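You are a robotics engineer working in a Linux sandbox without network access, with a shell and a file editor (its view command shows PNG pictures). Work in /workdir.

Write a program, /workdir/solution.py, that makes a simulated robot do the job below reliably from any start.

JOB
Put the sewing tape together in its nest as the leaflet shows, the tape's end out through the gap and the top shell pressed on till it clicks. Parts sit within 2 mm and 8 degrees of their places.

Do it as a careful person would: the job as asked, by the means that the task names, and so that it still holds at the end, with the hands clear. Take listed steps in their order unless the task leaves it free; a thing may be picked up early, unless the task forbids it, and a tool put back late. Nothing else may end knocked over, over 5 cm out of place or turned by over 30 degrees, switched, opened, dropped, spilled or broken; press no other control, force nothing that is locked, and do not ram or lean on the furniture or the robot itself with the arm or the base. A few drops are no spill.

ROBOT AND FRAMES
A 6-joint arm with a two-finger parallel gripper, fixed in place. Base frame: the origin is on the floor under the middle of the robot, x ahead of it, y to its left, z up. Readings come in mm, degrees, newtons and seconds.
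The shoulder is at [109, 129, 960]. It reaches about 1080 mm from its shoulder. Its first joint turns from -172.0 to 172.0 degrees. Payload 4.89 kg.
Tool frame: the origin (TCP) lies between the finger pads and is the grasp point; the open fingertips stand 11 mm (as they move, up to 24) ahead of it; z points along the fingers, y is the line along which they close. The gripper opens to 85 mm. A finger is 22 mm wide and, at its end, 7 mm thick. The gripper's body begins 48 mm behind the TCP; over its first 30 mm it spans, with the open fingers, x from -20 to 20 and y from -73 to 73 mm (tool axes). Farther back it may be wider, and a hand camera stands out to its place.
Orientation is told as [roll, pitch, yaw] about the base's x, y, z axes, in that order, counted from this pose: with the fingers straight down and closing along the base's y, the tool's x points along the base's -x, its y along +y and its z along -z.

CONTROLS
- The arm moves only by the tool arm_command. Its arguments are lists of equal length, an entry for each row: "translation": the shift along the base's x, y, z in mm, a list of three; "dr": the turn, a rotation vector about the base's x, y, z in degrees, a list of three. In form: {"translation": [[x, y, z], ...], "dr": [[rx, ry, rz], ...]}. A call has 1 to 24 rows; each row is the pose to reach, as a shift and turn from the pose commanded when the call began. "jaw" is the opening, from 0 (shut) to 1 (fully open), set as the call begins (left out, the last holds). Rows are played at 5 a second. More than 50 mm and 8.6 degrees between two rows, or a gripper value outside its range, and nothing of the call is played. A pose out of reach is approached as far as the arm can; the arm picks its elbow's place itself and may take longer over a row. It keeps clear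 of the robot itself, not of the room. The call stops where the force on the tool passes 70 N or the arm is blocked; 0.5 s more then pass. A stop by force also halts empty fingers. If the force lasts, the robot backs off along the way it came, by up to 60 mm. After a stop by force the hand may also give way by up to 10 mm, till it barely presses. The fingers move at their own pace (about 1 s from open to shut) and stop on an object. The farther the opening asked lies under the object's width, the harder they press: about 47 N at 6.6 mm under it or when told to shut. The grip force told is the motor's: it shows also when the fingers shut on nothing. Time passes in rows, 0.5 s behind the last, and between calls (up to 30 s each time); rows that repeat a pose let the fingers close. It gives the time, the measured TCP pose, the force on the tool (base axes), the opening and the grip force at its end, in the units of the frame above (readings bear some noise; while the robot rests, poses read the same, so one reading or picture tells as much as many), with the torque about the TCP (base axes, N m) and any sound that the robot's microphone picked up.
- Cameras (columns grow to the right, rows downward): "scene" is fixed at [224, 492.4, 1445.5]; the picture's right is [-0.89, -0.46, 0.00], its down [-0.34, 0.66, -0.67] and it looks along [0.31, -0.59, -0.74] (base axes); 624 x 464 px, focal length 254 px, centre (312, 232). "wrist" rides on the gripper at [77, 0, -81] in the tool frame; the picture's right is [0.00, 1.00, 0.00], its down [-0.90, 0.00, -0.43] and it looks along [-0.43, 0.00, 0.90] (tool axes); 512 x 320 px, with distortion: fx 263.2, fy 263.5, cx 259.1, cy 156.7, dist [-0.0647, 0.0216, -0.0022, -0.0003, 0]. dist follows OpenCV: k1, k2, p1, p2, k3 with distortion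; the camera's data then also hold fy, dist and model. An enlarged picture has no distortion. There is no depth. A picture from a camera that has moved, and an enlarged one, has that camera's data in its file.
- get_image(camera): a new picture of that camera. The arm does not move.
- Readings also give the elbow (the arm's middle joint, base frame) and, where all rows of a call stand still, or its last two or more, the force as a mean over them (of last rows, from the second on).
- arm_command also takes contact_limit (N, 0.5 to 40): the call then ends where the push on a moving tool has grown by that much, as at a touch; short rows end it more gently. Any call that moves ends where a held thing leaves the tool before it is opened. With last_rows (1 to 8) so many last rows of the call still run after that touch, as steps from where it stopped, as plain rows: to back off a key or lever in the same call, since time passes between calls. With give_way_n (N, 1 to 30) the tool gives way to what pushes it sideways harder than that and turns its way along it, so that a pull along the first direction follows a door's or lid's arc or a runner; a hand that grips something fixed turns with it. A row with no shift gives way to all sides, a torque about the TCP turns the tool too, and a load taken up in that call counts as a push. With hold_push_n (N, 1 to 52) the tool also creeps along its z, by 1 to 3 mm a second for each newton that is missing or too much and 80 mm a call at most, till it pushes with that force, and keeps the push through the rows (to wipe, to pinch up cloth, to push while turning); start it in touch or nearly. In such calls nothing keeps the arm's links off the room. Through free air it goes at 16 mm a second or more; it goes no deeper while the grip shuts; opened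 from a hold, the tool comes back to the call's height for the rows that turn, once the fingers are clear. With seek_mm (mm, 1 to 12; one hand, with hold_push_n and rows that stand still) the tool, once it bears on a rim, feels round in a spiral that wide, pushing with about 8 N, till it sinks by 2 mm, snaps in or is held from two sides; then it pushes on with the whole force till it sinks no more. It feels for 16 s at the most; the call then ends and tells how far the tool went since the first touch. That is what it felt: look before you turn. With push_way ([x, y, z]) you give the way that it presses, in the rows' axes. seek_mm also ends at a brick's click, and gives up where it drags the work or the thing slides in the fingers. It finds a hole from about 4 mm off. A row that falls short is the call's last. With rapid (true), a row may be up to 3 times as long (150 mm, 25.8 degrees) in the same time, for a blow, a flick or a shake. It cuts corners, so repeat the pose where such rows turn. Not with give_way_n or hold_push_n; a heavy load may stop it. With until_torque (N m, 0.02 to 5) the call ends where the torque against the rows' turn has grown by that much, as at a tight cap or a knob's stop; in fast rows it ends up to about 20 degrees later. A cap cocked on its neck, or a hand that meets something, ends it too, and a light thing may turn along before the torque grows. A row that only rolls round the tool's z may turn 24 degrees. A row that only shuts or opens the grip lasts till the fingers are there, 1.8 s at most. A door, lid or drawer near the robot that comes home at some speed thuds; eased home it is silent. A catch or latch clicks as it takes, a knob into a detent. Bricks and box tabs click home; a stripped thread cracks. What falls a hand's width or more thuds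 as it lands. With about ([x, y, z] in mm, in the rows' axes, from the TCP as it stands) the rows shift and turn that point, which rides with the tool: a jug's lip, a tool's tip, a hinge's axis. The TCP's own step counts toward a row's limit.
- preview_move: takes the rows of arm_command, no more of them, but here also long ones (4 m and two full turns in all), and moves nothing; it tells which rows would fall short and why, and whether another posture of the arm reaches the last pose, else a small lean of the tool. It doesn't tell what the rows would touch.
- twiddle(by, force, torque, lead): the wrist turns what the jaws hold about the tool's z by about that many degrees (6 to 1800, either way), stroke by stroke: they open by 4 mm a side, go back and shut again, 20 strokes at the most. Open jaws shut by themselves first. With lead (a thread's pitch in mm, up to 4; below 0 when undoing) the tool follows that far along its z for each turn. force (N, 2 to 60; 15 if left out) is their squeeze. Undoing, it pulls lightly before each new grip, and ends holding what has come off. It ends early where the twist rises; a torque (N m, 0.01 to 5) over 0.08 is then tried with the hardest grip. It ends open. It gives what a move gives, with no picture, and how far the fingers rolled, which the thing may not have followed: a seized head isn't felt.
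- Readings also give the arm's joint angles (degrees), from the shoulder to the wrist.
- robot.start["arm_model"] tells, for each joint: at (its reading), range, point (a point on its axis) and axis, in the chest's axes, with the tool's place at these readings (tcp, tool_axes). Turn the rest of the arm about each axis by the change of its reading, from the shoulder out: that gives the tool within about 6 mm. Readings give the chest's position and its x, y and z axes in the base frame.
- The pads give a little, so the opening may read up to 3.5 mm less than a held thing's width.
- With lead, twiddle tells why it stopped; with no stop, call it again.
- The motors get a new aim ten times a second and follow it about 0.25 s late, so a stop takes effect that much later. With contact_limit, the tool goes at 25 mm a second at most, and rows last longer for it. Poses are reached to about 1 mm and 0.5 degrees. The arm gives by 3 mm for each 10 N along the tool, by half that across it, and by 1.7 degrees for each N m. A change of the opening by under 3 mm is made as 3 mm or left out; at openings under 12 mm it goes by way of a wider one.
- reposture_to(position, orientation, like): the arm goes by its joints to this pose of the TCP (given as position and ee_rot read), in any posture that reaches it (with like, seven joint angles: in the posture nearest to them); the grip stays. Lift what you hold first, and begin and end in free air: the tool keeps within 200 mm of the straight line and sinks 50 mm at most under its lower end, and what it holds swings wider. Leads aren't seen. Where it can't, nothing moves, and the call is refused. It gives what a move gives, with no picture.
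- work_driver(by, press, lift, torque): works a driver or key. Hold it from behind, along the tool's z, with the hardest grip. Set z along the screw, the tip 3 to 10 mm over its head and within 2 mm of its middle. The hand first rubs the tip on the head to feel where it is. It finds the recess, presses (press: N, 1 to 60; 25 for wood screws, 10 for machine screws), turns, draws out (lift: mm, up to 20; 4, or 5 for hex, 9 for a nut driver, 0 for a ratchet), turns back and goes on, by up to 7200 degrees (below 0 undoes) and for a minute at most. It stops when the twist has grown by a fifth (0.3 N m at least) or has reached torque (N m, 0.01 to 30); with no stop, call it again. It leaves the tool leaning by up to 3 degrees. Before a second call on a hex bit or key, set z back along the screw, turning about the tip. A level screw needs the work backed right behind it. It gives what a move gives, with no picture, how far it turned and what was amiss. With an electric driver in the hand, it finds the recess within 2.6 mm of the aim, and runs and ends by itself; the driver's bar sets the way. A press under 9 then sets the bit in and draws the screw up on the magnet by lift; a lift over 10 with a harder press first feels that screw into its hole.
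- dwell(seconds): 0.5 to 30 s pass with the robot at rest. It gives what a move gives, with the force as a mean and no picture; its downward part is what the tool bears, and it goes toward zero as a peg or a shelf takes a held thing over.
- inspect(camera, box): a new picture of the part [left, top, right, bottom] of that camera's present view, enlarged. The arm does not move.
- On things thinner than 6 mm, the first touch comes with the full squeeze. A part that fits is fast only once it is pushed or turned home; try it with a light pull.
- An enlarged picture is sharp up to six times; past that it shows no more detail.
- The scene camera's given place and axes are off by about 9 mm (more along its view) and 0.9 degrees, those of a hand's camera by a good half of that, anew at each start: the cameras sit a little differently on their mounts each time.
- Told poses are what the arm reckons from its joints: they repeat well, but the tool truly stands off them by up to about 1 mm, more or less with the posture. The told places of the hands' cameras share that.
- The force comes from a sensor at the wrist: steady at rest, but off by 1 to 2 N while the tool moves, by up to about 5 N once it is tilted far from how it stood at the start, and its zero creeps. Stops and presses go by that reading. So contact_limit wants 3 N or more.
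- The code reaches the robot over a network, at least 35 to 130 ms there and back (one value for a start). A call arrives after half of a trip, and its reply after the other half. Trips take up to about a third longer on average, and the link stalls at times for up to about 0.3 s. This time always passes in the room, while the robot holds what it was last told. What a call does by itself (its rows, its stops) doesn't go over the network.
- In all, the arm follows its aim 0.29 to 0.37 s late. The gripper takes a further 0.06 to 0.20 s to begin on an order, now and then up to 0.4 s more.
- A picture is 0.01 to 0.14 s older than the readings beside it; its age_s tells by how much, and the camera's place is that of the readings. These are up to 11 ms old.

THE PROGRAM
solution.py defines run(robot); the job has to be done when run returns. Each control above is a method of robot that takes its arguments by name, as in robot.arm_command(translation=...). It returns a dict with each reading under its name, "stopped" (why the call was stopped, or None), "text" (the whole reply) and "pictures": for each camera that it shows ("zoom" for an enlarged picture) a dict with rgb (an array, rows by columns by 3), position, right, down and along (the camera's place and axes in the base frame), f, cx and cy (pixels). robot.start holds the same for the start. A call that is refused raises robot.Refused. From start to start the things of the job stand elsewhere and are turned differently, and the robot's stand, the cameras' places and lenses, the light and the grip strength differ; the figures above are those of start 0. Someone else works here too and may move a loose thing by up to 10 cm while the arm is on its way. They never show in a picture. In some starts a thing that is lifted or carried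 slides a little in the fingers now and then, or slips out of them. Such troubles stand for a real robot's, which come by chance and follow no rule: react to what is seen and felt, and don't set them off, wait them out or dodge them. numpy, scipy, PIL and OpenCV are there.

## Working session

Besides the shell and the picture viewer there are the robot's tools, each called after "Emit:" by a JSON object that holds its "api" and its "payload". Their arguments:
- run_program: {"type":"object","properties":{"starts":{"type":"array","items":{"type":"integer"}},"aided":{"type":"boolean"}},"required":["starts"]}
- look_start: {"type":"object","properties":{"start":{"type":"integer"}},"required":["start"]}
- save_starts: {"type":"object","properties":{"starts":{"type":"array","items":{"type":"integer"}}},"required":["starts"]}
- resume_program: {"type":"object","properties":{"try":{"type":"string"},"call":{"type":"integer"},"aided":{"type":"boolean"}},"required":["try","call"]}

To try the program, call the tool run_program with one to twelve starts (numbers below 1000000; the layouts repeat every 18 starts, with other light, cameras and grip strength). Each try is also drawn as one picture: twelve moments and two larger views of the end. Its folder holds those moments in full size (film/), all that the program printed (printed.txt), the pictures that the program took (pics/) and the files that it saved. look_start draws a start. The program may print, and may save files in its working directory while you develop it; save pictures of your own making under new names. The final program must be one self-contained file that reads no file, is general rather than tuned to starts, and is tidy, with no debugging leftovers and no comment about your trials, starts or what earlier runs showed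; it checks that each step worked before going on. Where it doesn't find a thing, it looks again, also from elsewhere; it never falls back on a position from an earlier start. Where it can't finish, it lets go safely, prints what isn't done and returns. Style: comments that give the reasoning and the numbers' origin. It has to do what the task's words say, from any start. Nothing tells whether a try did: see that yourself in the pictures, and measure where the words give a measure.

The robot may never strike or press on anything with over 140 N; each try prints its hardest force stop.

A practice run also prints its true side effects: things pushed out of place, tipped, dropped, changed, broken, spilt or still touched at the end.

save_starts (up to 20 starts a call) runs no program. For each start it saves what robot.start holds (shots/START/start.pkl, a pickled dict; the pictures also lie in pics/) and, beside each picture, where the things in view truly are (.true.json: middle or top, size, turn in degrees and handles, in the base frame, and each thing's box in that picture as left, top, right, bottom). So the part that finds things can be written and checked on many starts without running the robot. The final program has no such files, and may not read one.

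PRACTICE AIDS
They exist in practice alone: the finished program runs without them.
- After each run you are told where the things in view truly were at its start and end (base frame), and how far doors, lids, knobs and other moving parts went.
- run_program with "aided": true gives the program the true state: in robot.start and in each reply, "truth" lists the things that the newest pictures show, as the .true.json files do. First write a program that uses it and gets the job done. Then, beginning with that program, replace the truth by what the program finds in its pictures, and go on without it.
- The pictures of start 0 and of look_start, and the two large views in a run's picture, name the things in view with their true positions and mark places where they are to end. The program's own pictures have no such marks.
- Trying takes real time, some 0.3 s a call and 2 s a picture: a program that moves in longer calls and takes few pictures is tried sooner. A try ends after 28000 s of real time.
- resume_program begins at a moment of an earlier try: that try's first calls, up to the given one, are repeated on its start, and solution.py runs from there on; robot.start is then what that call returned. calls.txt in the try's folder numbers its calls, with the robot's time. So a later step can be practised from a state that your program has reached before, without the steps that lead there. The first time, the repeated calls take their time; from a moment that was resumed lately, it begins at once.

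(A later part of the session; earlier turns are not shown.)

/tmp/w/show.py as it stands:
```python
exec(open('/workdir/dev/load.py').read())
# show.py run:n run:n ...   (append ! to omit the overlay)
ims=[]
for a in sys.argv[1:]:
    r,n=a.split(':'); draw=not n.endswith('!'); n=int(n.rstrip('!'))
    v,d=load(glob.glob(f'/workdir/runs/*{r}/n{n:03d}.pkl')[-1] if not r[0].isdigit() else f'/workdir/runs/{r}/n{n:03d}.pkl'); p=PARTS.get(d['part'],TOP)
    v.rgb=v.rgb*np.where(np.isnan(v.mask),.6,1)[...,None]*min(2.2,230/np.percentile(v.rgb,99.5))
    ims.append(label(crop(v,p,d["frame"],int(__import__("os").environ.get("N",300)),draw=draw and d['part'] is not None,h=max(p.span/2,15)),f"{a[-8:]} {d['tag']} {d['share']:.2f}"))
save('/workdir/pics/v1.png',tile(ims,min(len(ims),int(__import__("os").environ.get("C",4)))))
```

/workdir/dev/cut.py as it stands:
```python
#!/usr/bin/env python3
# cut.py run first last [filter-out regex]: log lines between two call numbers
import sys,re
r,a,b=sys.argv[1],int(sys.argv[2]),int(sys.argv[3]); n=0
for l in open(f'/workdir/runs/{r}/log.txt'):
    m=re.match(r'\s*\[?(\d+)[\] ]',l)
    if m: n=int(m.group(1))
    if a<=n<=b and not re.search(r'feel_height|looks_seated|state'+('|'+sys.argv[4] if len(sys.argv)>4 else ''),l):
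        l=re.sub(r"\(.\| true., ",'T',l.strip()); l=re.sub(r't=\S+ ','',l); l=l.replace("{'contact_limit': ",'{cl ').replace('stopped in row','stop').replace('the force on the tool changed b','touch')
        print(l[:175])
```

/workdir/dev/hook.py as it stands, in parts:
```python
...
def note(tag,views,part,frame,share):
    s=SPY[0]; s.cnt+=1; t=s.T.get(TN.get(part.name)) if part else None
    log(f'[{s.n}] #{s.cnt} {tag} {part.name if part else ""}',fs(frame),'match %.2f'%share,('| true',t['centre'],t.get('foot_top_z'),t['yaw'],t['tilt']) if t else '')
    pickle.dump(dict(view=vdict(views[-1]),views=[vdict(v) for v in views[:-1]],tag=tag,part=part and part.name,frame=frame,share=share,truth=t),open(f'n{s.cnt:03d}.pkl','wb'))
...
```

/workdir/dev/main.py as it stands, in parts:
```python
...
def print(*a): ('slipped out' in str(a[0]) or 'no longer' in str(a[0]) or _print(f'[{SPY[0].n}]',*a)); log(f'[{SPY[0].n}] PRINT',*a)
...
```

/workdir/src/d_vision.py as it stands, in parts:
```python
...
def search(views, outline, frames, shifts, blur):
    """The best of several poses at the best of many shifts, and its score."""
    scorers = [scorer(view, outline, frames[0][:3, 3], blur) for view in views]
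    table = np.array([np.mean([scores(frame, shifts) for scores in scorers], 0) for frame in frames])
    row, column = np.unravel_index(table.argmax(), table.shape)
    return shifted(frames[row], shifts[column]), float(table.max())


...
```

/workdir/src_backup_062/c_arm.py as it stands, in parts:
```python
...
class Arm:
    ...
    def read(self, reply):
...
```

Emit:
{"api": "run_program", "payload": {"starts": [115,117,118,119,120,121,126,128,130,132,134,131], "aided": true}}

```text
start 115: the program ran to its end; ended at 3976 s after 1664 calls; force stops 0; side effects: none; picture: runs/069_start115/film.png
truly, at the start (base frame, mm): lower tape shell middle [757.0, 64.0, 740.0], turned 128.0 degrees; spring drum middle [939.0, 290.0, 734.0], turned 62.0 degrees; tape spool middle [660.0, 116.0, 737.0], turned -41.0 degrees; brake ring middle [992.0, 186.0, 751.0], turned 27.0 degrees; rewind button middle [843.0, 111.0, 747.0], turned -83.0 degrees; top tape shell middle [851.0, 78.0, 738.0], turned -46.0 degrees
truly, at the end (base frame, mm): lower tape shell middle [810.0, 224.0, 752.0], turned 1.0 degrees; tape spool middle [810.0, 212.0, 751.0], turned 1.0 degrees; brake ring middle [810.0, 220.0, 757.0], turned 29.0 degrees; button spring middle [773.0, 288.0, 734.0], turned -115.0 degrees; top tape shell middle [685.0, 220.0, 738.0], turned -155.0 degrees; sewing tape leaflet middle [773.0, 469.0, 863.0], turned 6.0 degrees; small parts board middle [982.0, 150.0, 741.0], turned 27.0 degrees; press ram middle [1227.0, 277.0, 797.0], turned 0.0 degrees
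; trying again
[1013] there is no room to grip the button spring; trying again
[1033] there is no room to grip the button spring; trying again
[1047] there is no room to grip the button spring; trying again
[1061] there is no room to grip the button spring; trying again
[1075] there is no room to grip the button spring; trying again
[1095] there is no room to grip the button spring; trying again
[1109] there is no room to grip the button spring; trying again
[1123] there is no room to grip the button spring; trying again
[1137] there is no room to grip the button spring; trying again
[1191] there is no room to grip the button spring; trying again
[1205] there is no room to grip the button spring; trying again
[1219] there is no room to grip the button spring; trying again
[1233] there is no room to grip the button spring; trying again
[1277] there is no room to grip the button spring; trying again
[1291] there is no room to grip the button spring; trying again
[1305] there is no room to grip the button spring; trying again
[1319] there is no room to grip the button spring; trying again
[1339] there is no room to grip the button spring; trying again
[1353] there is no room to grip the button spring; trying again
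[1367] there is no room to grip the button spring; trying again
[1381] there is no room to grip the button spring; trying again
[1401] there is no room to grip the button spring; trying again
[1415] there is no room to grip the button spring; trying again
[1429] there is no room to grip the button spring; trying again
[1443] there is no room to grip the button spring; trying again
[1463] there is no room to grip the button spring; trying again
[1477] there is no room to grip the button spring; trying again
[1491] there is no room to grip the button spring; trying again
[1505] there is no room to grip the button spring; trying again
[1525] there is no room to grip the button spring; trying again
[1539] there is no room to grip the button spring; trying again
[1553] there is no room to grip the button spring; trying again
[1567] there is no room to grip the button spring; trying again
[1621] there is no room to grip the button spring; trying again
[1635] there is no room to grip the button spring; trying again
[1649] there is no room to grip the button spring; trying again
[1663] there is no room to grip the button spring; trying again
[1663] Stopped: fitting the parts did not work. Not fitted: button spring, rewind button, top shell.
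[1664] cpu 2184

start 117: the program ran to its end; ended at 2752 s after 1218 calls; force stops 0; side effects: none; picture: runs/069_start117/film.png
truly, at the start (base frame, mm): lower tape shell middle [806.0, 97.0, 740.0], turned -140.0 degrees; spring drum middle [847.0, 173.0, 734.0], turned -158.0 degrees; tape spool middle [759.0, 325.0, 737.0], turned 175.0 degrees; brake ring middle [967.0, 306.0, 751.0], turned 18.0 degrees; button spring middle [517.0, 224.0, 733.0], turned -71.0 degrees; rewind button middle [700.0, 345.0, 748.0], turned 62.0 degrees; top tape shell middle [678.0, 335.0, 738.0], turned 24.0 degrees
truly, at the end (base frame, mm): lower tape shell middle [760.0, 224.0, 752.0], turned 0.0 degrees; tape spool middle [760.0, 213.0, 751.0], turned 0.0 degrees; brake ring middle [760.0, 220.0, 757.0], turned 16.0 degrees; button spring middle [730.0, 230.0, 745.0], turned -128.0 degrees; rewind button middle [651.0, 157.0, 735.0], turned 50.0 degrees; top tape shell middle [639.0, 252.0, 738.0], turned 5.0 degrees; sewing tape leaflet middle [721.0, 500.0, 863.0], turned 5.0 degrees; small parts board middle [952.0, 272.0, 741.0], turned 19.0 degrees
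button spring; trying again
[878] there is no room to grip the button spring; trying again
[891] there is no room to grip the button spring; trying again
[901] there is no room to grip the button spring; trying again
[908] there is no room to grip the button spring; trying again
[918] there is no room to grip the button spring; trying again
[931] there is no room to grip the button spring; trying again
[938] there is no room to grip the button spring; trying again
[948] there is no room to grip the button spring; trying again
[958] there is no room to grip the button spring; trying again
[974] there is no room to grip the button spring; trying again
[981] there is no room to grip the button spring; trying again
[987] there is no room to grip the button spring; trying again
[994] there is no room to grip the button spring; trying again
[1007] there is no room to grip the button spring; trying again
[1014] there is no room to grip the button spring; trying again
[1024] there is no room to grip the button spring; trying again
[1034] there is no room to grip the button spring; trying again
[1047] there is no room to grip the button spring; trying again
[1053] there is no room to grip the button spring; trying again
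[1060] there is no room to grip the button spring; trying again
[1067] there is no room to grip the button spring; trying again
[1083] there is no room to grip the button spring; trying again
[1093] there is no room to grip the button spring; trying again
[1099] there is no room to grip the button spring; trying again
[1106] there is no room to grip the button spring; trying again
[1119] there is no room to grip the button spring; trying again
[1126] there is no room to grip the button spring; trying again
[1136] there is no room to grip the button spring; trying again
[1143] there is no room to grip the button spring; trying again
[1156] there is no room to grip the button spring; trying again
[1166] there is no room to grip the button spring; trying again
[1173] there is no room to grip the button spring; trying again
[1180] there is no room to grip the button spring; trying again
[1193] there is no room to grip the button spring; trying again
[1200] there is no room to grip the button spring; trying again
[1210] there is no room to grip the button spring; trying again
[1217] there is no room to grip the button spring; trying again
[1217] Stopped: fitting the parts did not work. Not fitted: button spring, rewind button, top shell.
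[1218] cpu 1219

start 118: the program ran to its end; ended at 859 s after 464 calls; force stops 0; side effects: none; picture: runs/069_start118/film.png
truly, at the start (base frame, mm): lower tape shell middle [618.0, 8.0, 740.0], turned 141.0 degrees; spring drum middle [708.0, 11.0, 734.0], turned -84.0 degrees; tape spool middle [692.0, 105.0, 737.0], turned -24.0 degrees; brake ring middle [996.0, 189.0, 751.0], turned 10.0 degrees; rewind button middle [969.0, 47.0, 735.0], turned -162.0 degrees; top tape shell middle [714.0, 211.0, 738.0], turned -176.0 degrees
truly, at the end (base frame, mm): lower tape shell middle [811.0, 124.0, 752.0], turned 0.0 degrees; tape spool middle [810.0, 112.0, 751.0], turned -1.0 degrees; rewind button middle [811.0, 120.0, 765.0], turned -179.0 degrees; top tape shell middle [811.0, 120.0, 757.0], turned -1.0 degrees; small parts board middle [977.0, 157.0, 741.0], turned 10.0 degrees; sewing tape leaflet middle [898.0, 403.0, 863.0], turned -4.0 degrees; press ram middle [1227.0, 177.0, 797.0], turned 0.0 degrees; eyelet die middle [1227.0, 115.0, 754.0], turned 0.0 degrees
truly, parts that move: door lever turns from 0 (shut) to 40 (open) degrees: -0 at the start, -0 to -0 on the way, -0 at the end; light switch rocker turns from -7 (shut) to 7 (open) degrees: 7 at the start, 7 to 7 on the way, 7 at the end
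[463] The sewing tape is put together and its top shell is pressed home.
[464] cpu 157

start 119: the program ran to its end; ended at 702 s after 390 calls; force stops 0; side effects: none; picture: runs/069_start119/film.png
truly, at the start (base frame, mm): lower tape shell middle [488.0, 75.0, 740.0], turned -164.0 degrees; tape spool middle [633.0, 132.0, 737.0], turned 28.0 degrees; brake ring middle [939.0, 57.0, 751.0], turned -4.0 degrees; rewind button middle [842.0, 190.0, 735.0], turned 70.0 degrees; top tape shell middle [650.0, -4.0, 738.0], turned -62.0 degrees
truly, at the end (base frame, mm): lower tape shell middle [760.0, 124.0, 752.0], turned 0.0 degrees; tape spool middle [760.0, 112.0, 751.0], turned 0.0 degrees; rewind button middle [761.0, 120.0, 765.0], turned 71.0 degrees; top tape shell middle [760.0, 120.0, 757.0], turned 0.0 degrees; small parts board middle [912.0, 31.0, 741.0], turned -4.0 degrees; sewing tape leaflet middle [689.0, 393.0, 863.0], turned -7.0 degrees; press ram middle [1177.0, 177.0, 797.0], turned 0.0 degrees; eyelet die middle [1177.0, 115.0, 754.0], turned 0.0 degrees
truly, parts that move: light switch rocker turns from -7 (shut) to 7 (open) degrees: 7 at the start, 7 to 7 on the way, 7 at the end
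[339] the top shell has slid in the fingers; trying again
[389] The sewing tape is put together and its top shell is pressed home.
[390] cpu 91

start 120: the program ran to its end; ended at 1029 s after 568 calls; force stops 0; side effects: none; picture: runs/069_start120/film.png
truly, at the start (base frame, mm): lower tape shell middle [940.0, 103.0, 740.0], turned 0.0 degrees; spring drum middle [647.0, 93.0, 734.0], turned 87.0 degrees; tape spool middle [615.0, 230.0, 737.0], turned -90.0 degrees; brake ring middle [1019.0, 249.0, 751.0], turned 8.0 degrees; top tape shell middle [716.0, 76.0, 738.0], turned -159.0 degrees
truly, at the end (base frame, mm): lower tape shell middle [810.0, 174.0, 752.0], turned -2.0 degrees; tape spool middle [810.0, 162.0, 751.0], turned 2.0 degrees; rewind button middle [809.0, 171.0, 765.0], turned 157.0 degrees; top tape shell middle [809.0, 170.0, 757.0], turned 0.0 degrees; small parts board middle [998.0, 218.0, 741.0], turned 8.0 degrees; sewing tape leaflet middle [772.0, 456.0, 863.0], turned 3.0 degrees; press ram middle [1227.0, 227.0, 797.0], turned 0.0 degrees
[474] the top shell has slid in the fingers; trying again
[517] the top shell has slid in the fingers; trying again
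[567] The sewing tape is put together and its top shell is pressed home.
[568] cpu 156

start 121: the program ran to its end; ended at 2563 s after 1204 calls; force stops 0; side effects: none; picture: runs/069_start121/film.png
truly, at the start (base frame, mm): lower tape shell middle [687.0, 371.0, 740.0], turned 32.0 degrees; spring drum middle [813.0, 102.0, 734.0], turned 86.0 degrees; tape spool middle [458.0, 270.0, 737.0], turned -2.0 degrees; rewind button middle [740.0, 158.0, 747.0], turned -96.0 degrees; top tape shell middle [755.0, 170.0, 738.0], turned -56.0 degrees; door lever middle [139.0, 772.0, 1021.0], turned to -0.0 degrees (shut 0.0, open 40.0)
truly, at the end (base frame, mm): lower tape shell middle [660.0, 273.0, 752.0], turned 0.0 degrees; tape spool middle [660.0, 261.0, 751.0], turned -1.0 degrees; brake ring middle [660.0, 269.0, 757.0], turned -73.0 degrees; button spring middle [629.0, 261.0, 745.0], turned -171.0 degrees; rewind button middle [749.0, 182.0, 735.0], turned 129.0 degrees; top tape shell middle [660.0, 145.0, 738.0], turned 180.0 degrees; small parts board middle [835.0, 326.0, 741.0], turned -36.0 degrees; sewing tape leaflet middle [668.0, 549.0, 863.0], turned -7.0 degrees
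truly, parts that move: door lever turns from 0 (shut) to 40 (open) degrees: -0 at the start, -0 to -0 on the way, -0 at the end
button spring; trying again
[872] there is no room to grip the button spring; trying again
[885] there is no room to grip the button spring; trying again
[895] there is no room to grip the button spring; trying again
[902] there is no room to grip the button spring; trying again
[908] there is no room to grip the button spring; trying again
[921] there is no room to grip the button spring; trying again
[931] there is no room to grip the button spring; trying again
[941] there is no room to grip the button spring; trying again
[951] there is no room to grip the button spring; trying again
[967] there is no room to grip the button spring; trying again
[973] there is no room to grip the button spring; trying again
[980] there is no room to grip the button spring; trying again
[987] there is no room to grip the button spring; trying again
[1003] there is no room to grip the button spring; trying again
[1010] there is no room to grip the button spring; trying again
[1020] there is no room to grip the button spring; trying again
[1030] there is no room to grip the button spring; trying again
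[1046] there is no room to grip the button spring; trying again
[1053] there is no room to grip the button spring; trying again
[1059] there is no room to grip the button spring; trying again
[1065] there is no room to grip the button spring; trying again
[1077] there is no room to grip the button spring; trying again
[1084] there is no room to grip the button spring; trying again
[1091] there is no room to grip the button spring; trying again
[1097] there is no room to grip the button spring; trying again
[1110] there is no room to grip the button spring; trying again
[1116] there is no room to grip the button spring; trying again
[1123] there is no room to grip the button spring; trying again
[1130] there is no room to grip the button spring; trying again
[1143] there is no room to grip the button spring; trying again
[1153] there is no room to grip the button spring; trying again
[1160] there is no room to grip the button spring; trying again
[1170] there is no room to grip the button spring; trying again
[1183] there is no room to grip the button spring; trying again
[1190] there is no room to grip the button spring; trying again
[1196] there is no room to grip the button spring; trying again
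[1203] there is no room to grip the button spring; trying again
[1203] Stopped: fitting the parts did not work. Not fitted: button spring, rewind button, top shell.
[1204] cpu 1084

start 126: the program ran to its end; ended at 955 s after 565 calls; force stops 0; side effects: none; picture: runs/069_start126/film.png
truly, at the start (base frame, mm): lower tape shell middle [594.0, 137.0, 740.0], turned 180.0 degrees; spring drum middle [544.0, 367.0, 734.0], turned 76.0 degrees; tape spool middle [491.0, 222.0, 737.0], turned -20.0 degrees; brake ring middle [853.0, 294.0, 751.0], turned -5.0 degrees; button spring middle [714.0, 306.0, 745.0], turned -110.0 degrees; rewind button middle [726.0, 98.0, 735.0], turned 55.0 degrees; top tape shell middle [488.0, 117.0, 738.0], turned 122.0 degrees; sewing tape leaflet middle [601.0, 536.0, 863.0], turned -4.0 degrees; small parts board middle [825.0, 268.0, 741.0], turned -5.0 degrees
truly, at the end (base frame, mm): lower tape shell middle [660.0, 273.0, 752.0], turned -1.0 degrees; tape spool middle [660.0, 262.0, 751.0], turned 1.0 degrees; rewind button middle [660.0, 269.0, 765.0], turned 113.0 degrees; top tape shell middle [660.0, 270.0, 757.0], turned 0.0 degrees; small parts board middle [825.0, 268.0, 741.0], turned -5.0 degrees; sewing tape leaflet middle [601.0, 536.0, 863.0], turned -4.0 degrees; press ram middle [1077.0, 327.0, 797.0], turned 0.0 degrees; eyelet die middle [1077.0, 265.0, 754.0], turned 0.0 degrees
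[512] the top shell has slid in the fingers; trying again
[564] The sewing tape is put together and its top shell is pressed home.
[565] cpu 161

start 128: the program ran to its end; ended at 899 s after 483 calls; force stops 0; side effects: none; picture: runs/069_start128/film.png
truly, at the start (base frame, mm): lower tape shell middle [758.0, 8.0, 740.0], turned 180.0 degrees; spring drum middle [767.0, 256.0, 734.0], turned 30.0 degrees; tape spool middle [598.0, 229.0, 737.0], turned -109.0 degrees; brake ring middle [906.0, 253.0, 751.0], turned 11.0 degrees; top tape shell middle [590.0, 85.0, 738.0], turned 176.0 degrees; sewing tape leaflet middle [809.0, 437.0, 863.0], turned -9.0 degrees; small parts board middle [887.0, 221.0, 741.0], turned 11.0 degrees
truly, at the end (base frame, mm): lower tape shell middle [760.0, 173.0, 752.0], turned 0.0 degrees; tape spool middle [761.0, 162.0, 751.0], turned -1.0 degrees; rewind button middle [760.0, 170.0, 765.0], turned -102.0 degrees; top tape shell middle [760.0, 169.0, 757.0], turned 0.0 degrees; small parts board middle [887.0, 221.0, 741.0], turned 11.0 degrees; sewing tape leaflet middle [809.0, 437.0, 863.0], turned -9.0 degrees; press ram middle [1177.0, 227.0, 797.0], turned 0.0 degrees; eyelet die middle [1177.0, 165.0, 754.0], turned 0.0 degrees
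[482] The sewing tape is put together and its top shell is pressed home.
[483] cpu 171

start 130: the program ran to its end; ended at 2201 s after 1383 calls; force stops 0; side effects: none; picture: runs/069_start130/film.png
truly, at the start (base frame, mm): lower tape shell middle [862.0, 87.0, 740.0], turned 132.0 degrees; spring drum middle [635.0, 157.0, 734.0], turned 165.0 degrees; tape spool middle [622.0, 271.0, 737.0], turned 116.0 degrees; rewind button middle [735.0, 49.0, 735.0], turned 177.0 degrees; top tape shell middle [726.0, 315.0, 738.0], turned -68.0 degrees
truly, at the end (base frame, mm): lower tape shell middle [860.0, 223.0, 752.0], turned 0.0 degrees; tape spool middle [860.0, 212.0, 751.0], turned -4.0 degrees; brake ring middle [984.0, 209.0, 741.0], turned 13.0 degrees; button spring middle [933.0, 309.0, 733.0], turned -47.0 degrees; rewind button middle [735.0, 49.0, 735.0], turned 177.0 degrees; top tape shell middle [726.0, 315.0, 738.0], turned -68.0 degrees; small parts board middle [1054.0, 197.0, 741.0], turned 21.0 degrees; press ram middle [1277.0, 277.0, 797.0], turned 0.0 degrees; sewing tape leaflet middle [841.0, 502.0, 863.0], turned -10.0 degrees; tooling rack middle [1305.0, 215.0, 752.0], turned 0.0 degrees
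g again
[760] there is no room to grip the brake ring; trying again
[774] there is no room to grip the brake ring; trying again
[797] there is no room to grip the brake ring; trying again
[811] there is no room to grip the brake ring; trying again
[825] there is no room to grip the brake ring; trying again
[839] there is no room to grip the brake ring; trying again
[862] there is no room to grip the brake ring; trying again
[876] there is no room to grip the brake ring; trying again
[890] there is no room to grip the brake ring; trying again
[904] there is no room to grip the brake ring; trying again
[927] there is no room to grip the brake ring; trying again
[941] there is no room to grip the brake ring; trying again
[955] there is no room to grip the brake ring; trying again
[969] there is no room to grip the brake ring; trying again
[992] there is no room to grip the brake ring; trying again
[1006] there is no room to grip the brake ring; trying again
[1020] there is no room to grip the brake ring; trying again
[1034] there is no room to grip the brake ring; trying again
[1057] there is no room to grip the brake ring; trying again
[1071] there is no room to grip the brake ring; trying again
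[1085] there is no room to grip the brake ring; trying again
[1099] there is no room to grip the brake ring; trying again
[1122] there is no room to grip the brake ring; trying again
[1136] there is no room to grip the brake ring; trying again
[1150] there is no room to grip the brake ring; trying again
[1164] there is no room to grip the brake ring; trying again
[1187] there is no room to grip the brake ring; trying again
[1201] there is no room to grip the brake ring; trying again
[1215] there is no room to grip the brake ring; trying again
[1229] there is no room to grip the brake ring; trying again
[1252] there is no room to grip the brake ring; trying again
[1266] there is no room to grip the brake ring; trying again
[1280] there is no room to grip the brake ring; trying again
[1294] there is no room to grip the brake ring; trying again
[1317] there is no room to grip the brake ring; trying again
[1331] there is no room to grip the brake ring; trying again
[1345] there is no room to grip the brake ring; trying again
[1359] there is no room to grip the brake ring; trying again
[1382] there is no room to grip the brake ring; trying again
[1382] Stopped: fitting the parts did not work. Not fitted: brake ring, button spring, rewind button, top shell.
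[1383] cpu 486

start 132: the program ran to its end; ended at 2168 s after 1491 calls; force stops 0; side effects: none; picture: runs/069_start132/film.png
truly, at the start (base frame, mm): lower tape shell middle [573.0, 120.0, 740.0], turned 97.0 degrees; spring drum middle [593.0, 322.0, 734.0], turned 99.0 degrees; tape spool middle [574.0, 256.0, 737.0], turned 116.0 degrees; brake ring middle [974.0, 332.0, 751.0], turned -12.0 degrees; rewind button middle [869.0, 172.0, 735.0], turned 26.0 degrees; top tape shell middle [762.0, 183.0, 738.0], turned -102.0 degrees; door lever middle [239.0, 772.0, 1021.0], turned to -0.0 degrees (shut 0.0, open 40.0); door middle [-50.0, 772.0, 999.0], turned to 0.0 degrees (shut 0.0, open 100.0)
truly, at the end (base frame, mm): lower tape shell middle [760.0, 274.0, 752.0], turned 0.0 degrees; spring drum middle [754.0, 277.0, 754.0], turned -137.0 degrees; tape spool middle [574.0, 256.0, 737.0], turned 116.0 degrees; brake ring middle [974.0, 332.0, 751.0], turned -12.0 degrees; button spring middle [675.0, 255.0, 733.0], turned 166.0 degrees; rewind button middle [869.0, 172.0, 735.0], turned 26.0 degrees; top tape shell middle [762.0, 183.0, 738.0], turned -102.0 degrees; small parts board middle [944.0, 310.0, 741.0], turned -12.0 degrees; sewing tape leaflet middle [730.0, 535.0, 863.0], turned -10.0 degrees
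truly, parts that move: door lever turns from 0 (shut) to 40 (open) degrees: -0 at the start, -0 to -0 on the way, -0 at the end; door turns from 0 (shut) to 100 (open) degrees: 0 at the start, 0 to 0 on the way, 0 at the end
again
[837] there is no room to grip the spring drum; trying again
[851] there is no room to grip the spring drum; trying again
[865] there is no room to grip the spring drum; trying again
[894] there is no room to grip the spring drum; trying again
[908] there is no room to grip the spring drum; trying again
[922] there is no room to grip the spring drum; trying again
[936] there is no room to grip the spring drum; trying again
[965] there is no room to grip the spring drum; trying again
[979] there is no room to grip the spring drum; trying again
[993] there is no room to grip the spring drum; trying again
[1007] there is no room to grip the spring drum; trying again
[1036] there is no room to grip the spring drum; trying again
[1050] there is no room to grip the spring drum; trying again
[1064] there is no room to grip the spring drum; trying again
[1078] there is no room to grip the spring drum; trying again
[1107] there is no room to grip the spring drum; trying again
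[1121] there is no room to grip the spring drum; trying again
[1135] there is no room to grip the spring drum; trying again
[1149] there is no room to grip the spring drum; trying again
[1178] there is no room to grip the spring drum; trying again
[1192] there is no room to grip the spring drum; trying again
[1206] there is no room to grip the spring drum; trying again
[1220] there is no room to grip the spring drum; trying again
[1249] there is no room to grip the spring drum; trying again
[1263] there is no room to grip the spring drum; trying again
[1277] there is no room to grip the spring drum; trying again
[1291] there is no room to grip the spring drum; trying again
[1320] there is no room to grip the spring drum; trying again
[1334] there is no room to grip the spring drum; trying again
[1348] there is no room to grip the spring drum; trying again
[1362] there is no room to grip the spring drum; trying again
[1391] there is no room to grip the spring drum; trying again
[1405] there is no room to grip the spring drum; trying again
[1419] there is no room to grip the spring drum; trying again
[1433] there is no room to grip the spring drum; trying again
[1462] there is no room to grip the spring drum; trying again
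[1476] there is no room to grip the spring drum; trying again
[1490] there is no room to grip the spring drum; trying again
[1490] Stopped: fitting the parts did not work. Not fitted: spring drum, spool, brake ring, button spring, rewind button, top shell.
[1491] cpu 480

start 134: the program ran to its end; ended at 3456 s after 1356 calls; force stops 0; side effects: none; picture: runs/069_start134/film.png
truly, at the start (base frame, mm): lower tape shell middle [773.0, 77.0, 740.0], turned -114.0 degrees; spring drum middle [770.0, 307.0, 734.0], turned 178.0 degrees; tape spool middle [581.0, 176.0, 737.0], turned -68.0 degrees; brake ring middle [972.0, 191.0, 751.0], turned 0.0 degrees; rewind button middle [851.0, 122.0, 735.0], turned 138.0 degrees; top tape shell middle [710.0, 267.0, 738.0], turned -6.0 degrees
truly, at the end (base frame, mm): lower tape shell middle [811.0, 224.0, 752.0], turned 0.0 degrees; tape spool middle [810.0, 212.0, 751.0], turned 1.0 degrees; rewind button middle [811.0, 220.0, 765.0], turned 76.0 degrees; top tape shell middle [811.0, 220.0, 757.0], turned 2.0 degrees; small parts board middle [947.0, 163.0, 741.0], turned 0.0 degrees; sewing tape leaflet middle [817.0, 493.0, 863.0], turned 11.0 degrees; press ram middle [1227.0, 277.0, 797.0], turned 0.0 degrees
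ying again
[294] there is no room to grip the button spring; trying again
[315] there is no room to grip the button spring; trying again
[362] there is no room to grip the button spring; trying again
[380] there is no room to grip the button spring; trying again
[398] there is no room to grip the button spring; trying again
[422] there is no room to grip the button spring; trying again
[440] there is no room to grip the button spring; trying again
[458] there is no room to grip the button spring; trying again
[476] there is no room to grip the button spring; trying again
[500] there is no room to grip the button spring; trying again
[518] there is no room to grip the button spring; trying again
[536] there is no room to grip the button spring; trying again
[554] there is no room to grip the button spring; trying again
[578] there is no room to grip the button spring; trying again
[596] there is no room to grip the button spring; trying again
[614] there is no room to grip the button spring; trying again
[632] there is no room to grip the button spring; trying again
[656] there is no room to grip the button spring; trying again
[674] there is no room to grip the button spring; trying again
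[692] there is no room to grip the button spring; trying again
[736] there is no room to grip the button spring; trying again
[751] there is no room to grip the button spring; trying again
[765] there is no room to grip the button spring; trying again
[812] there is no room to grip the button spring; trying again
[836] there is no room to grip the button spring; trying again
[854] there is no room to grip the button spring; trying again
[872] there is no room to grip the button spring; trying again
[890] there is no room to grip the button spring; trying again
[914] there is no room to grip the button spring; trying again
[932] there is no room to grip the button spring; trying again
[951] there is no room to grip the button spring; trying again
[967] there is no room to grip the button spring; trying again
[1008] there is no room to grip the button spring; trying again
[1025] there is no room to grip the button spring; trying again
[1066] there is no room to grip the button spring; trying again
[1084] there is no room to grip the button spring; trying again
[1099] there is no room to grip the button spring; trying again
[1113] there is no room to grip the button spring; trying again
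[1355] The sewing tape is put together and its top shell is pressed home.
[1356] cpu 960

start 131: the program ran to its end; ended at 866 s after 443 calls; force stops 0; side effects: none; picture: runs/069_start131/film.png
truly, at the start (base frame, mm): lower tape shell middle [574.0, 227.0, 740.0], turned 167.0 degrees; spring drum middle [465.0, 251.0, 734.0], turned -37.0 degrees; tape spool middle [694.0, 166.0, 737.0], turned 67.0 degrees; brake ring middle [883.0, 322.0, 751.0], turned 0.0 degrees; rewind button middle [771.0, 222.0, 735.0], turned -108.0 degrees; top tape shell middle [477.0, 414.0, 738.0], turned -143.0 degrees; door lever middle [139.0, 822.0, 1021.0], turned to -0.0 degrees (shut 0.0, open 40.0)
truly, at the end (base frame, mm): lower tape shell middle [661.0, 324.0, 752.0], turned 0.0 degrees; tape spool middle [661.0, 312.0, 751.0], turned -1.0 degrees; rewind button middle [661.0, 320.0, 765.0], turned -120.0 degrees; top tape shell middle [661.0, 320.0, 757.0], turned -1.0 degrees; small parts board middle [858.0, 294.0, 741.0], turned 0.0 degrees; sewing tape leaflet middle [658.0, 584.0, 863.0], turned 3.0 degrees
truly, parts that move: door lever turns from 0 (shut) to 40 (open) degrees: -0 at the start, -0 to -0 on the way, -0 at the end
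[442] The sewing tape is put together and its top shell is pressed home.
[443] cpu 152
```

```bash
cd /workdir; A=""; for s in 115 117 121 130 132 134; do f=runs/069_start$s/log.txt; l=$(grep -n -m3 "PRINT there is no room" $f | tail -1 | cut -d: -f1); head -$l $f | grep DROP | tail -1 | cut -c1-70; x=$(head -$l $f | grep " rec" | tail -2 | sort -t' ' -k1,1 | python3 -c "
import sys,re
L=sys.stdin.read().splitlines(); print(max(L,key=lambda l:float(re.search(r'match (\S+)',l).group(1))))"); echo "$s $x" | sed "s/('| true', //" | cut -c1-160; A="$A 069_start$s:$(echo $x | grep -o '#[0-9]*' | tr -d '#')"; done; sed -i 's/h=max(p.span\/2,15)/h=max(p.span\/2,float(__import__("os").environ.get("H",15)))/' /tmp/w/show.py; H=30 C=3 N=300 python3 /tmp/w/show.py $A
```

```text
[441] DROP button spring [799.14 281.08 770.89]
115 [545] #191 rec1 button spring [770.69 289.71 731.23] yaw -117.3 slant 89.4 match 0.43 [773.0, 288.0, 734.0], [730.0, 738.0], -115.0, 90)
[609] DROP button spring [728.89 229.54 770.39]
117 [654] #220 rec1 button spring [729.62 229.7  743.11] yaw 0.0 slant 0.1 match 0.93 [730.0, 230.0, 745.0], [742.0, 749.0], -128.0, 0)
[591] DROP button spring [629.48 260.4  771.49]
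121 [618] #166 rec1 button spring [629.86 260.31 743.98] yaw 0.0 slant 0.0 match 0.81 [629.0, 261.0, 745.0], [742.0, 749.0], -171.0, 0)
[219] DROP brake ring [994.5  213.1  771.42]
130 [271] #109 rec1 brake ring [984.74 209.71 737.03] yaw -167.1 slant 31.4 match 0.74 [984.0, 209.0, 741.0], [729.0, 753.0], 13.0, 32)
[126] DROP spring drum [746.24 284.97 770.57]
132 [184] #78 rec1 spring drum [751.31 279.67 753.06] yaw 31.3 slant 84.3 match 0.80 [754.0, 277.0, 754.0], [740.0, 767.0], -137.0, 90)
[171] DROP spool [632.03 194.44 770.57]
134 [315] #113 rec1 button spring [1077.61  280.01  728.32] yaw -120.0 slant 10.0 match 0.44 [1076.0, 279.0, 733.0], [730.0, 737.0], -150.0, 0)
```

View /workdir/pics/v1.png

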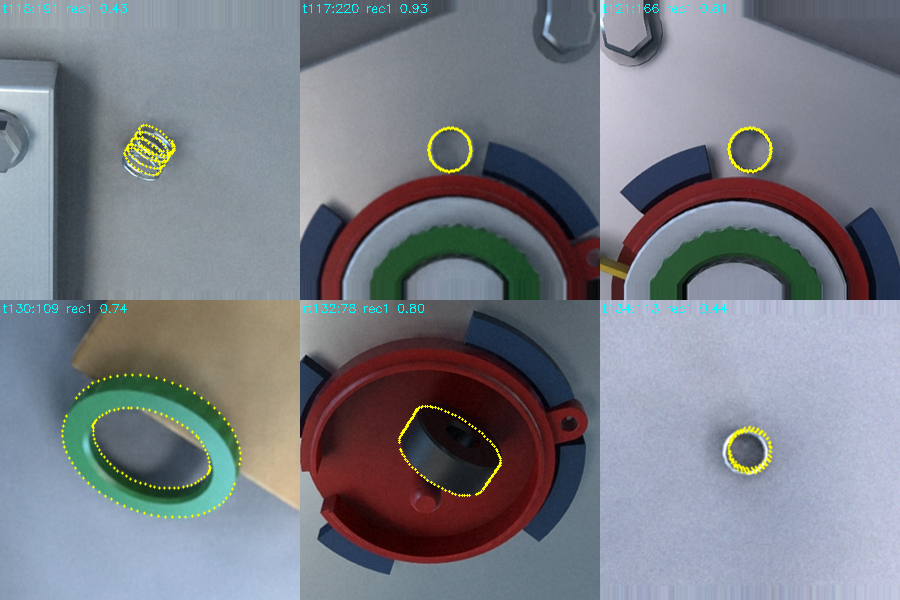

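```bash
cd /workdir && python3 dev/cut.py 069_start134 0 300 | grep "button spring \[" | sed -e 's/button spring//' -e 's/T\[.*//' | cut -c1-90 | head -16; python3 dev/cut.py 069_start134 1113 1250 | grep "button spring \[" | sed -e 's/button spring//' -e 's/T\[.*//' | cut -c1-90 | grep "\[107" | tail -8;  python3 dev/cut.py 068_start116 0 250 | grep "button spring \[" | sed -e 's/button spring//' -e 's/T\[.*//' | cut -c1-90 | head -6
```

```text
[83] #16 rec1  [978.98 288.87 731.28] yaw 60.0 slant 0.1 match 1.00 
[83] #17 rec1  [978.99 288.85 735.01] yaw -60.0 slant 0.0 match 1.00 
[231] #67 rec1  [978.45 288.23 731.23] yaw 60.0 slant 0.0 match 1.00 
[231] #68 rec1  [978.45 288.24 731.28] yaw 180.0 slant 0.1 match 1.00 
[235] #69 confirm  [978.46 288.24 731.48] yaw 60.0 slant 0.0 match 0.06 
[235] #70 confirm  [978.41 288.51 731.44] yaw 60.0 slant 0.2 match 0.08 
[238] #71 rec1  [994.76 272.   733.77] yaw 180.0 slant 0.0 match 0.00 
[238] #72 rec1  [980.53 291.55 730.43] yaw 60.0 slant 0.0 match 0.00 
[238] #73 rec72  [961.49 305.33 747.59] yaw -179.8 slant 11.5 match 0.00 
[262] #74 rec1  [1076.14  279.27  729.52] yaw 120.0 slant 0.2 match 0.55 
[262] #75 rec1  [1075.62  279.32  735.06] yaw -120.0 slant 0.1 match 0.49 
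[262] #76 rec72  [1077.07  279.13  729.6 ] yaw -119.4 slant 11.3 match 0.94 
[268] #77 rec1  [1076.81  279.16  727.83] yaw 0.0 slant 2.9 match 0.56 
[268] #78 rec1  [1076.96  279.13  730.05] yaw 0.4 slant 10.9 match 0.54 
[268] #79 rec1  [1076.93  279.13  730.22] yaw 0.3 slant 10.7 match 0.60 
[271] #80 rec1  [1076.69  279.71  728.25] yaw -120.0 slant 0.1 match 0.63 
[1161] #652 rec1  [1076.65  279.5   728.78] yaw 180.0 slant 0.1 match 0.56 
[1161] #653 rec1  [1076.83  279.58  727.79] yaw -179.7 slant 0.1 match 0.61 
[1161] #654 rec72  [1077.29  279.71  729.59] yaw -149.8 slant 9.8 match 0.87 
[1165] #655 rec1  [1076.28  280.14  729.44] yaw 60.3 slant 0.4 match 0.42 
[1165] #656 rec1  [1077.28  279.7   729.68] yaw 30.2 slant 9.3 match 0.86 
[1165] #657 rec1  [1077.38  279.75  729.18] yaw 149.9 slant 9.8 match 0.74 
[1169] #658 confirm  [1077.34  279.72  729.4 ] yaw 90.4 slant 9.6 match 0.11 
[1169] #659 confirm  [1076.63  280.09  729.4 ] yaw 90.3 slant 6.4 match 0.91 
[82] #16 rec1  [978.51 288.17 730.82] yaw -120.0 slant 0.1 match 1.00 
[82] #17 rec1  [978.51 288.14 734.86] yaw -180.0 slant 0.0 match 1.00 
[242] #71 rec1  [978.54 288.36 730.76] yaw 120.0 slant 0.0 match 1.00 
[242] #72 rec1  [978.52 288.35 730.81] yaw -60.0 slant 0.1 match 1.00 
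[246] #73 confirm  [978.51 288.36 730.53] yaw 60.0 slant 0.0 match 0.37 
[246] #74 confirm  [978.29 288.41 730.48] yaw 60.0 slant 0.4 match 0.61 
```

```bash
cd /workdir && ls src dev && wc -l src/*.py && cat build.sh && cat src/a_*.py src/b_*.py
```

```text
dev:
cal0.pkl
cfg.py
common.py
cut.py
dims.py
fit0.py
hook.py
load.py
main.py
margins.py
mont.py
ortho.py
probe1.py
probe10.py
probe11.py
probe12.py
probe13.py
probe14.py
probe15.py
probe2.py
probe3.py
probe4.py
probe5.py
probe6.py
probe7.py
probe8.py
probe9.py
rejoin.py
run_aided.py
setup.py
sum.py
t_drop.py
t_far.py
t_flip.py
t_giveup.py
t_leaf.py
t_second.py
t_short.py
t_tumble.py

src:
a_geometry.py
b_things.py
c_arm.py
d_vision.py
e_survey.py
f_eye.py
g_bench.py
h_finder.py
i_handler.py
j_fitter.py
k_wedge.py
l_job.py
  122 src/a_geometry.py
  147 src/b_things.py
  164 src/c_arm.py
  297 src/d_vision.py
  118 src/e_survey.py
   77 src/f_eye.py
  156 src/g_bench.py
  243 src/h_finder.py
  276 src/i_handler.py
  147 src/j_fitter.py
  122 src/k_wedge.py
  122 src/l_job.py
 1991 total
#!/bin/bash
# build.sh [dev files...]
cd /workdir; cat src/[a-z]_*.py "$@" > solution.py; python3 -m py_compile solution.py
"""Put the sewing tape together in its nest, in the order of the leaflet.

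The hand camera is first calibrated on the nest. Each part is then found in a
survey of the bench, measured from two close views by fitting its outline,
gripped where the fingers have room, measured again in the hand, lowered under
force control and checked in its seat. Units: mm, degrees, newtons.
"""
import copy
from dataclasses import dataclass, field
from operator import itemgetter

import cv2
import numpy as np
from scipy.optimize import least_squares
from scipy.spatial.transform import Rotation

UP = np.array([0.0, 0.0, 1.0])
first_item = itemgetter(0)      # options are ranked by the cost that comes first in them


class Trouble(Exception):
    """A step did not work; it may be tried again."""


class GiveUp(Exception):
    """The job cannot be finished."""


# ---------------------------------------------------------------- geometry
# A pose is a 4 x 4 matrix. A part's frame has its origin in the middle of its
# foot, z along its axis and, if it is keyed, x toward the tape's gap.

def pose(position=(0, 0, 0), turn=(0, 0, 0)):
    """The pose with this position and rotation vector."""
    result = np.eye(4)
    result[:3, :3] = Rotation.from_rotvec(turn, degrees=True).as_matrix()
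    result[:3, 3] = position
    return result


def spin(angle):
    return pose(turn=(0, 0, angle))


def pitch(angle):
    return pose(turn=(0, angle, 0))


def shifted(frame, shift):
    return pose(shift) @ frame


def inverse(frame):
    return np.linalg.inv(frame)


def transform(frame, points):
    return np.asarray(points, float) @ frame[:3, :3].T + frame[:3, 3]


def rotation_vector(matrix):
    return Rotation.from_matrix(matrix[:3, :3]).as_rotvec(degrees=True)


def wrap(angle):
    return (angle + 180.0) % 360.0 - 180.0


def heading(vector):
    return np.degrees(np.arctan2(vector[1], vector[0]))


def direction(angle):
    angle = np.radians(angle)
    return np.stack([np.cos(angle), np.sin(angle), np.zeros_like(angle)], -1)


def slant(frame):
    """The angle between a part's axis and the vertical."""
    return float(np.degrees(np.arccos(np.clip(frame[2, 2], -1, 1))))


def levelled(frame):
    return pose(frame[:3, 3]) @ spin(heading(frame[:3, 0]))


def apart(a, b):
    """The level distance between two poses."""
    return float(np.hypot(*(a[:2, 3] - b[:2, 3])))


def turn_between(a, b):
    """The turn about the vertical that leads from one pose to another."""
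    return wrap(heading(b[:3, 0]) - heading(a[:3, 0]))


def turned_about(frame, point, turn):
    """The pose after a turn (a rotation vector in the base's axes) about a point."""
    return pose(point, turn) @ shifted(frame, -np.asarray(point, float))


def grid(xs, ys, z=0.0):
    x, y = np.meshgrid(xs, ys)
    return np.stack([x, y, np.full(x.shape, float(z))], -1)


def level_shifts(reach, step):
    steps = np.arange(-reach, reach + step / 2, step)
    return grid(steps, steps).reshape(-1, 3)


def disc(radius, z, hole=0.0, step=2.0):
    """Points that fill a level disc or ring, its rims included."""
    rings = [direction(np.linspace(0, 360, int(2 * np.pi * r / step) + 1, endpoint=False)) * r
             for r in np.linspace(hole, radius, int((radius - hole) / step) + 2)]
    return np.vstack(rings) + UP * z


def slab(length, width, z, step=2.5):
    """Points that fill a level rectangle, its rim included."""
    xs, ys = (np.linspace(-s / 2, s / 2, int(s / step) + 2) for s in (length, width))
    return grid(xs, ys, z).reshape(-1, 3)


# ---------------------------------------------------------------- the things
# All sizes were measured in calibrated, enlarged pictures of the things.

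ANY, ABOVE, BELOW, BESIDE = range(4)


@dataclass
class Outline:
    """Samples of a thing's edges. Each sample has three candidate points; the one
    that stands out farthest along the sample's normal is the edge in a picture."""
    colour: str             # the picture channel in which the edges show
    points: np.ndarray
    normals: np.ndarray
    sides: np.ndarray       # whence each sample shows: from ANY side, ABOVE, BELOW or BESIDE

    def __add__(self, other):
        return Outline(self.colour, np.vstack([self.points, other.points]),
                       np.vstack([self.normals, other.normals]), np.r_[self.sides, other.sides])

    def thinned(self, stride):
        return Outline(self.colour, self.points[::stride], self.normals[::stride], self.sides[::stride])


def rim(colour, profile, hole=False, side=ANY, angles=range(0, 360, 5)):
    """The outline of a round wall, given as up to three (radius, height) corners."""
    out = direction(np.array(angles, float))
    points = np.stack([out * r + UP * z for r, z in (profile * 3)[:3]], 1)
    return Outline(colour, points, -out if hole else out, np.full(len(out), side))


def flanks(colour, low, high):
    """The straight lines that bound a round wall, between two (radius, height)
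    corners, where the part lies on its side."""
    out = np.repeat(direction(np.arange(0, 360, 5.0)), 22, 0)
    radii, heights = np.tile(np.linspace(low, high, 22), (72, 1)).T[..., None]
    return Outline(colour, np.stack([out * radii + UP * heights] * 3, 1), out, np.full(len(out), BESIDE))


def spring_wire():
    """Five coils of radius 4.09 with a lead of 1.7, closed flat at both ends."""
    angles = np.arange(-900, 900, 12.5)
    outline = rim('wire', [(4.09, 3.4)], angles=angles)
    outline.points += UP * np.clip(1.7 * angles / 360, -3, 3)[:, None, None]
    return outline


def nest_arc(first, last):
    """One of the nest's arcs: radii 27.3 to 34, 3.9 high, chamfered inside."""
    angles = np.arange(first + 4, last - 3.9, 2.0)
    outline = (rim('dark', [(34, 0), (34, 3.9)], angles=angles)
               + rim('dark', [(27.3, 0), (27.3, 2.6), (28.6, 3.9)], hole=True, angles=angles))
    for angle, facing in ((first, first - 90), (last, last + 90)):
        for radius in (30, 31, 32, 33):
            end = rim('dark', [(radius, 0), (radius, 3.9)], angles=[angle])
            end.normals[:] = direction(facing)
            outline += end
    return outline


# The nest's frame lies on its plate, x toward the wide gap for the tape. The
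# eyelet goes into the narrow gap on the other side.
NEST_ARCS = ((30, 58), (-58, -30), (122, 170), (-170, -122))
NEST_OUTLINE = sum((nest_arc(*arc) for arc in NEST_ARCS[1:]), nest_arc(*NEST_ARCS[0]))
NEST_ARC_TOPS = np.vstack([direction(np.arange(a, b + 1, 2.0)) * r + UP * 3.9
                           for a, b in NEST_ARCS for r in (27.5, 29.5, 32, 34)])
PLATE_SIZE = np.array([102.0, 110.0])
PLATE_HEIGHT = 12.0
PLATE_BOLTS = np.array([(x, y, 0.0) for x in (-40, 40) for y in (-44, 44)])
NEST_FITTINGS = np.vstack([NEST_ARC_TOPS] + [disc(r, z) + bolt for bolt in PLATE_BOLTS
                                             for r, z in ((6.5, 1.2), (5.2, 6))])
NEST_SURFACE = np.vstack([slab(*PLATE_SIZE, 0), NEST_FITTINGS])

# The leaflet is an A3 sheet that leans back on a light stand. Its frame lies in the middle
# of its lower edge, y up its face. The hand keeps off it by a margin for the survey's error.
LEAFLET_WIDTH, LEAFLET_LENGTH, LEAFLET_SLOPE = 420.0, 297.0, 63.0
LEAFLET_FACE = slab(LEAFLET_WIDTH + 24, LEAFLET_LENGTH + 16, 6, 10) + (0, LEAFLET_LENGTH / 2 + 4, 0)


@dataclass(eq=False)
class Part:
    name: str
    outline: Outline
    tiers: tuple            # (radius, height, bore) of the tubes that it is made of
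    width: float            # across the wall that the fingers take
    tips: tuple             # the fingertips' heights over its foot for a grip, best first
    seat: float             # its foot's height over the nest's plate when it is in place
    probe: tuple            # an opening, and the height over its foot that such fingers touch
    tumbles: tuple = (90,)  # the slants at which it can rest when it has fallen over
    keyed: bool = False     # whether its turn about its axis matters
    extra: np.ndarray = field(default_factory=lambda: np.zeros((0, 3)))     # an eyelet or a tape's end

    @property
    def radius(self):
        return max(tier[0] for tier in self.tiers)

    @property
    def height(self):
        return max(tier[1] for tier in self.tiers)

    @property
    def wide(self):
        """Whether it is wider than a finger."""
        return self.radius > 11

    @property
    def span(self):
        """The size of a picture that shows it whole."""
        return 2 * np.hypot(*self.surface().T[:2]).max() + 14

    def surface(self):
        """Points on its tops and round its foot."""
        foot = disc(self.radius, 0, self.radius)
        return np.vstack([disc(*tier) for tier in self.tiers] + [foot, self.extra])

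    def middle(self, frame):
        return transform(frame, UP * self.height / 2)


LOWER = Part('lower shell', rim('red', [(26.8, 0.3), (27, 7), (24.6, 9)]),
             ((27, 7, 24.9), (24.9, 9, 23.3), (23.3, 2), (2.9, 21)),
             54, (1.5, 3), 0.0, (44, 9), (), True, slab(8, 7.6, 6) + (-31, 0, 0))
DRUM = Part('spring drum', rim('dark', [(9.95, 0.6), (9.95, 7.1), (9.2, 8)])
            + flanks('dark', (9.95, 1), (9.95, 7)),
            ((10, 8),), 20, (2.8, 4.5), 2.0, (9, 7.5))
SPOOL = Part('spool', rim('white', [(22.55, 0.3), (22.55, 10.7)]) + rim('white', [(3.3, 14)], True, ABOVE),
             ((22.5, 10.7), (12, 14)), 45, (6, 8), 2.0, (30, 10.7), (), True,
             slab(16, 4, 10) + (30.5, 0, 0))
RING = Part('brake ring', rim('green', [(17.7, 0), (17.7, 4)])
            + rim('green', [(12.4, 0.8), (12.4, 3.2), (13.1, 4)], True),
            ((17.7, 4),), 35.4, (-1, 0.9, 2), 12.7, (27, 4.4), ())
SPRING = Part('button spring', spring_wire(),
              ((4.3, 6.7),), 8.4, (1.2, 3), 16.0, (0, 6.7))
BUTTON = Part('rewind button', rim('white', [(10, 0.2), (10, 1.6), (6.1, 9)])
              + rim('white', [(6.05, 9)], side=ABOVE) + rim('white', [(4.7, 0)], True, BELOW),
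              ((10, 1.6), (7, 9)), 14, (2.5, 4.5), 18.0, (0, 9), (114, 180))
TOP_WALL = rim('red', [(27, 0.3), (27, 14.6), (26.3, 15.3)])
TOP = Part('top shell', TOP_WALL + rim('red', [(7.35, 16.1)], True),
           ((27, 16),), 54, (4, 7), 8.0, (27, 16), (), True)
STEPS = (LOWER, DRUM, SPOOL, RING, SPRING, BUTTON, TOP)

# From afar the spring shows best by the dark inside its coils, and the drum by the
# bright coil on its top. A button that sticks in the top shell shows only its cap.
FAR_MARKS = {SPRING: rim('bright', [(3.75, 0.4), (3.75, 6.4)], True),
             DRUM: rim('bright', [(8.3, 8)]) + rim('bright', [(4.2, 8)], True)}
BUTTON_CAP = rim('bright', [(6.6, 4.5), (6.05, 9)])
```

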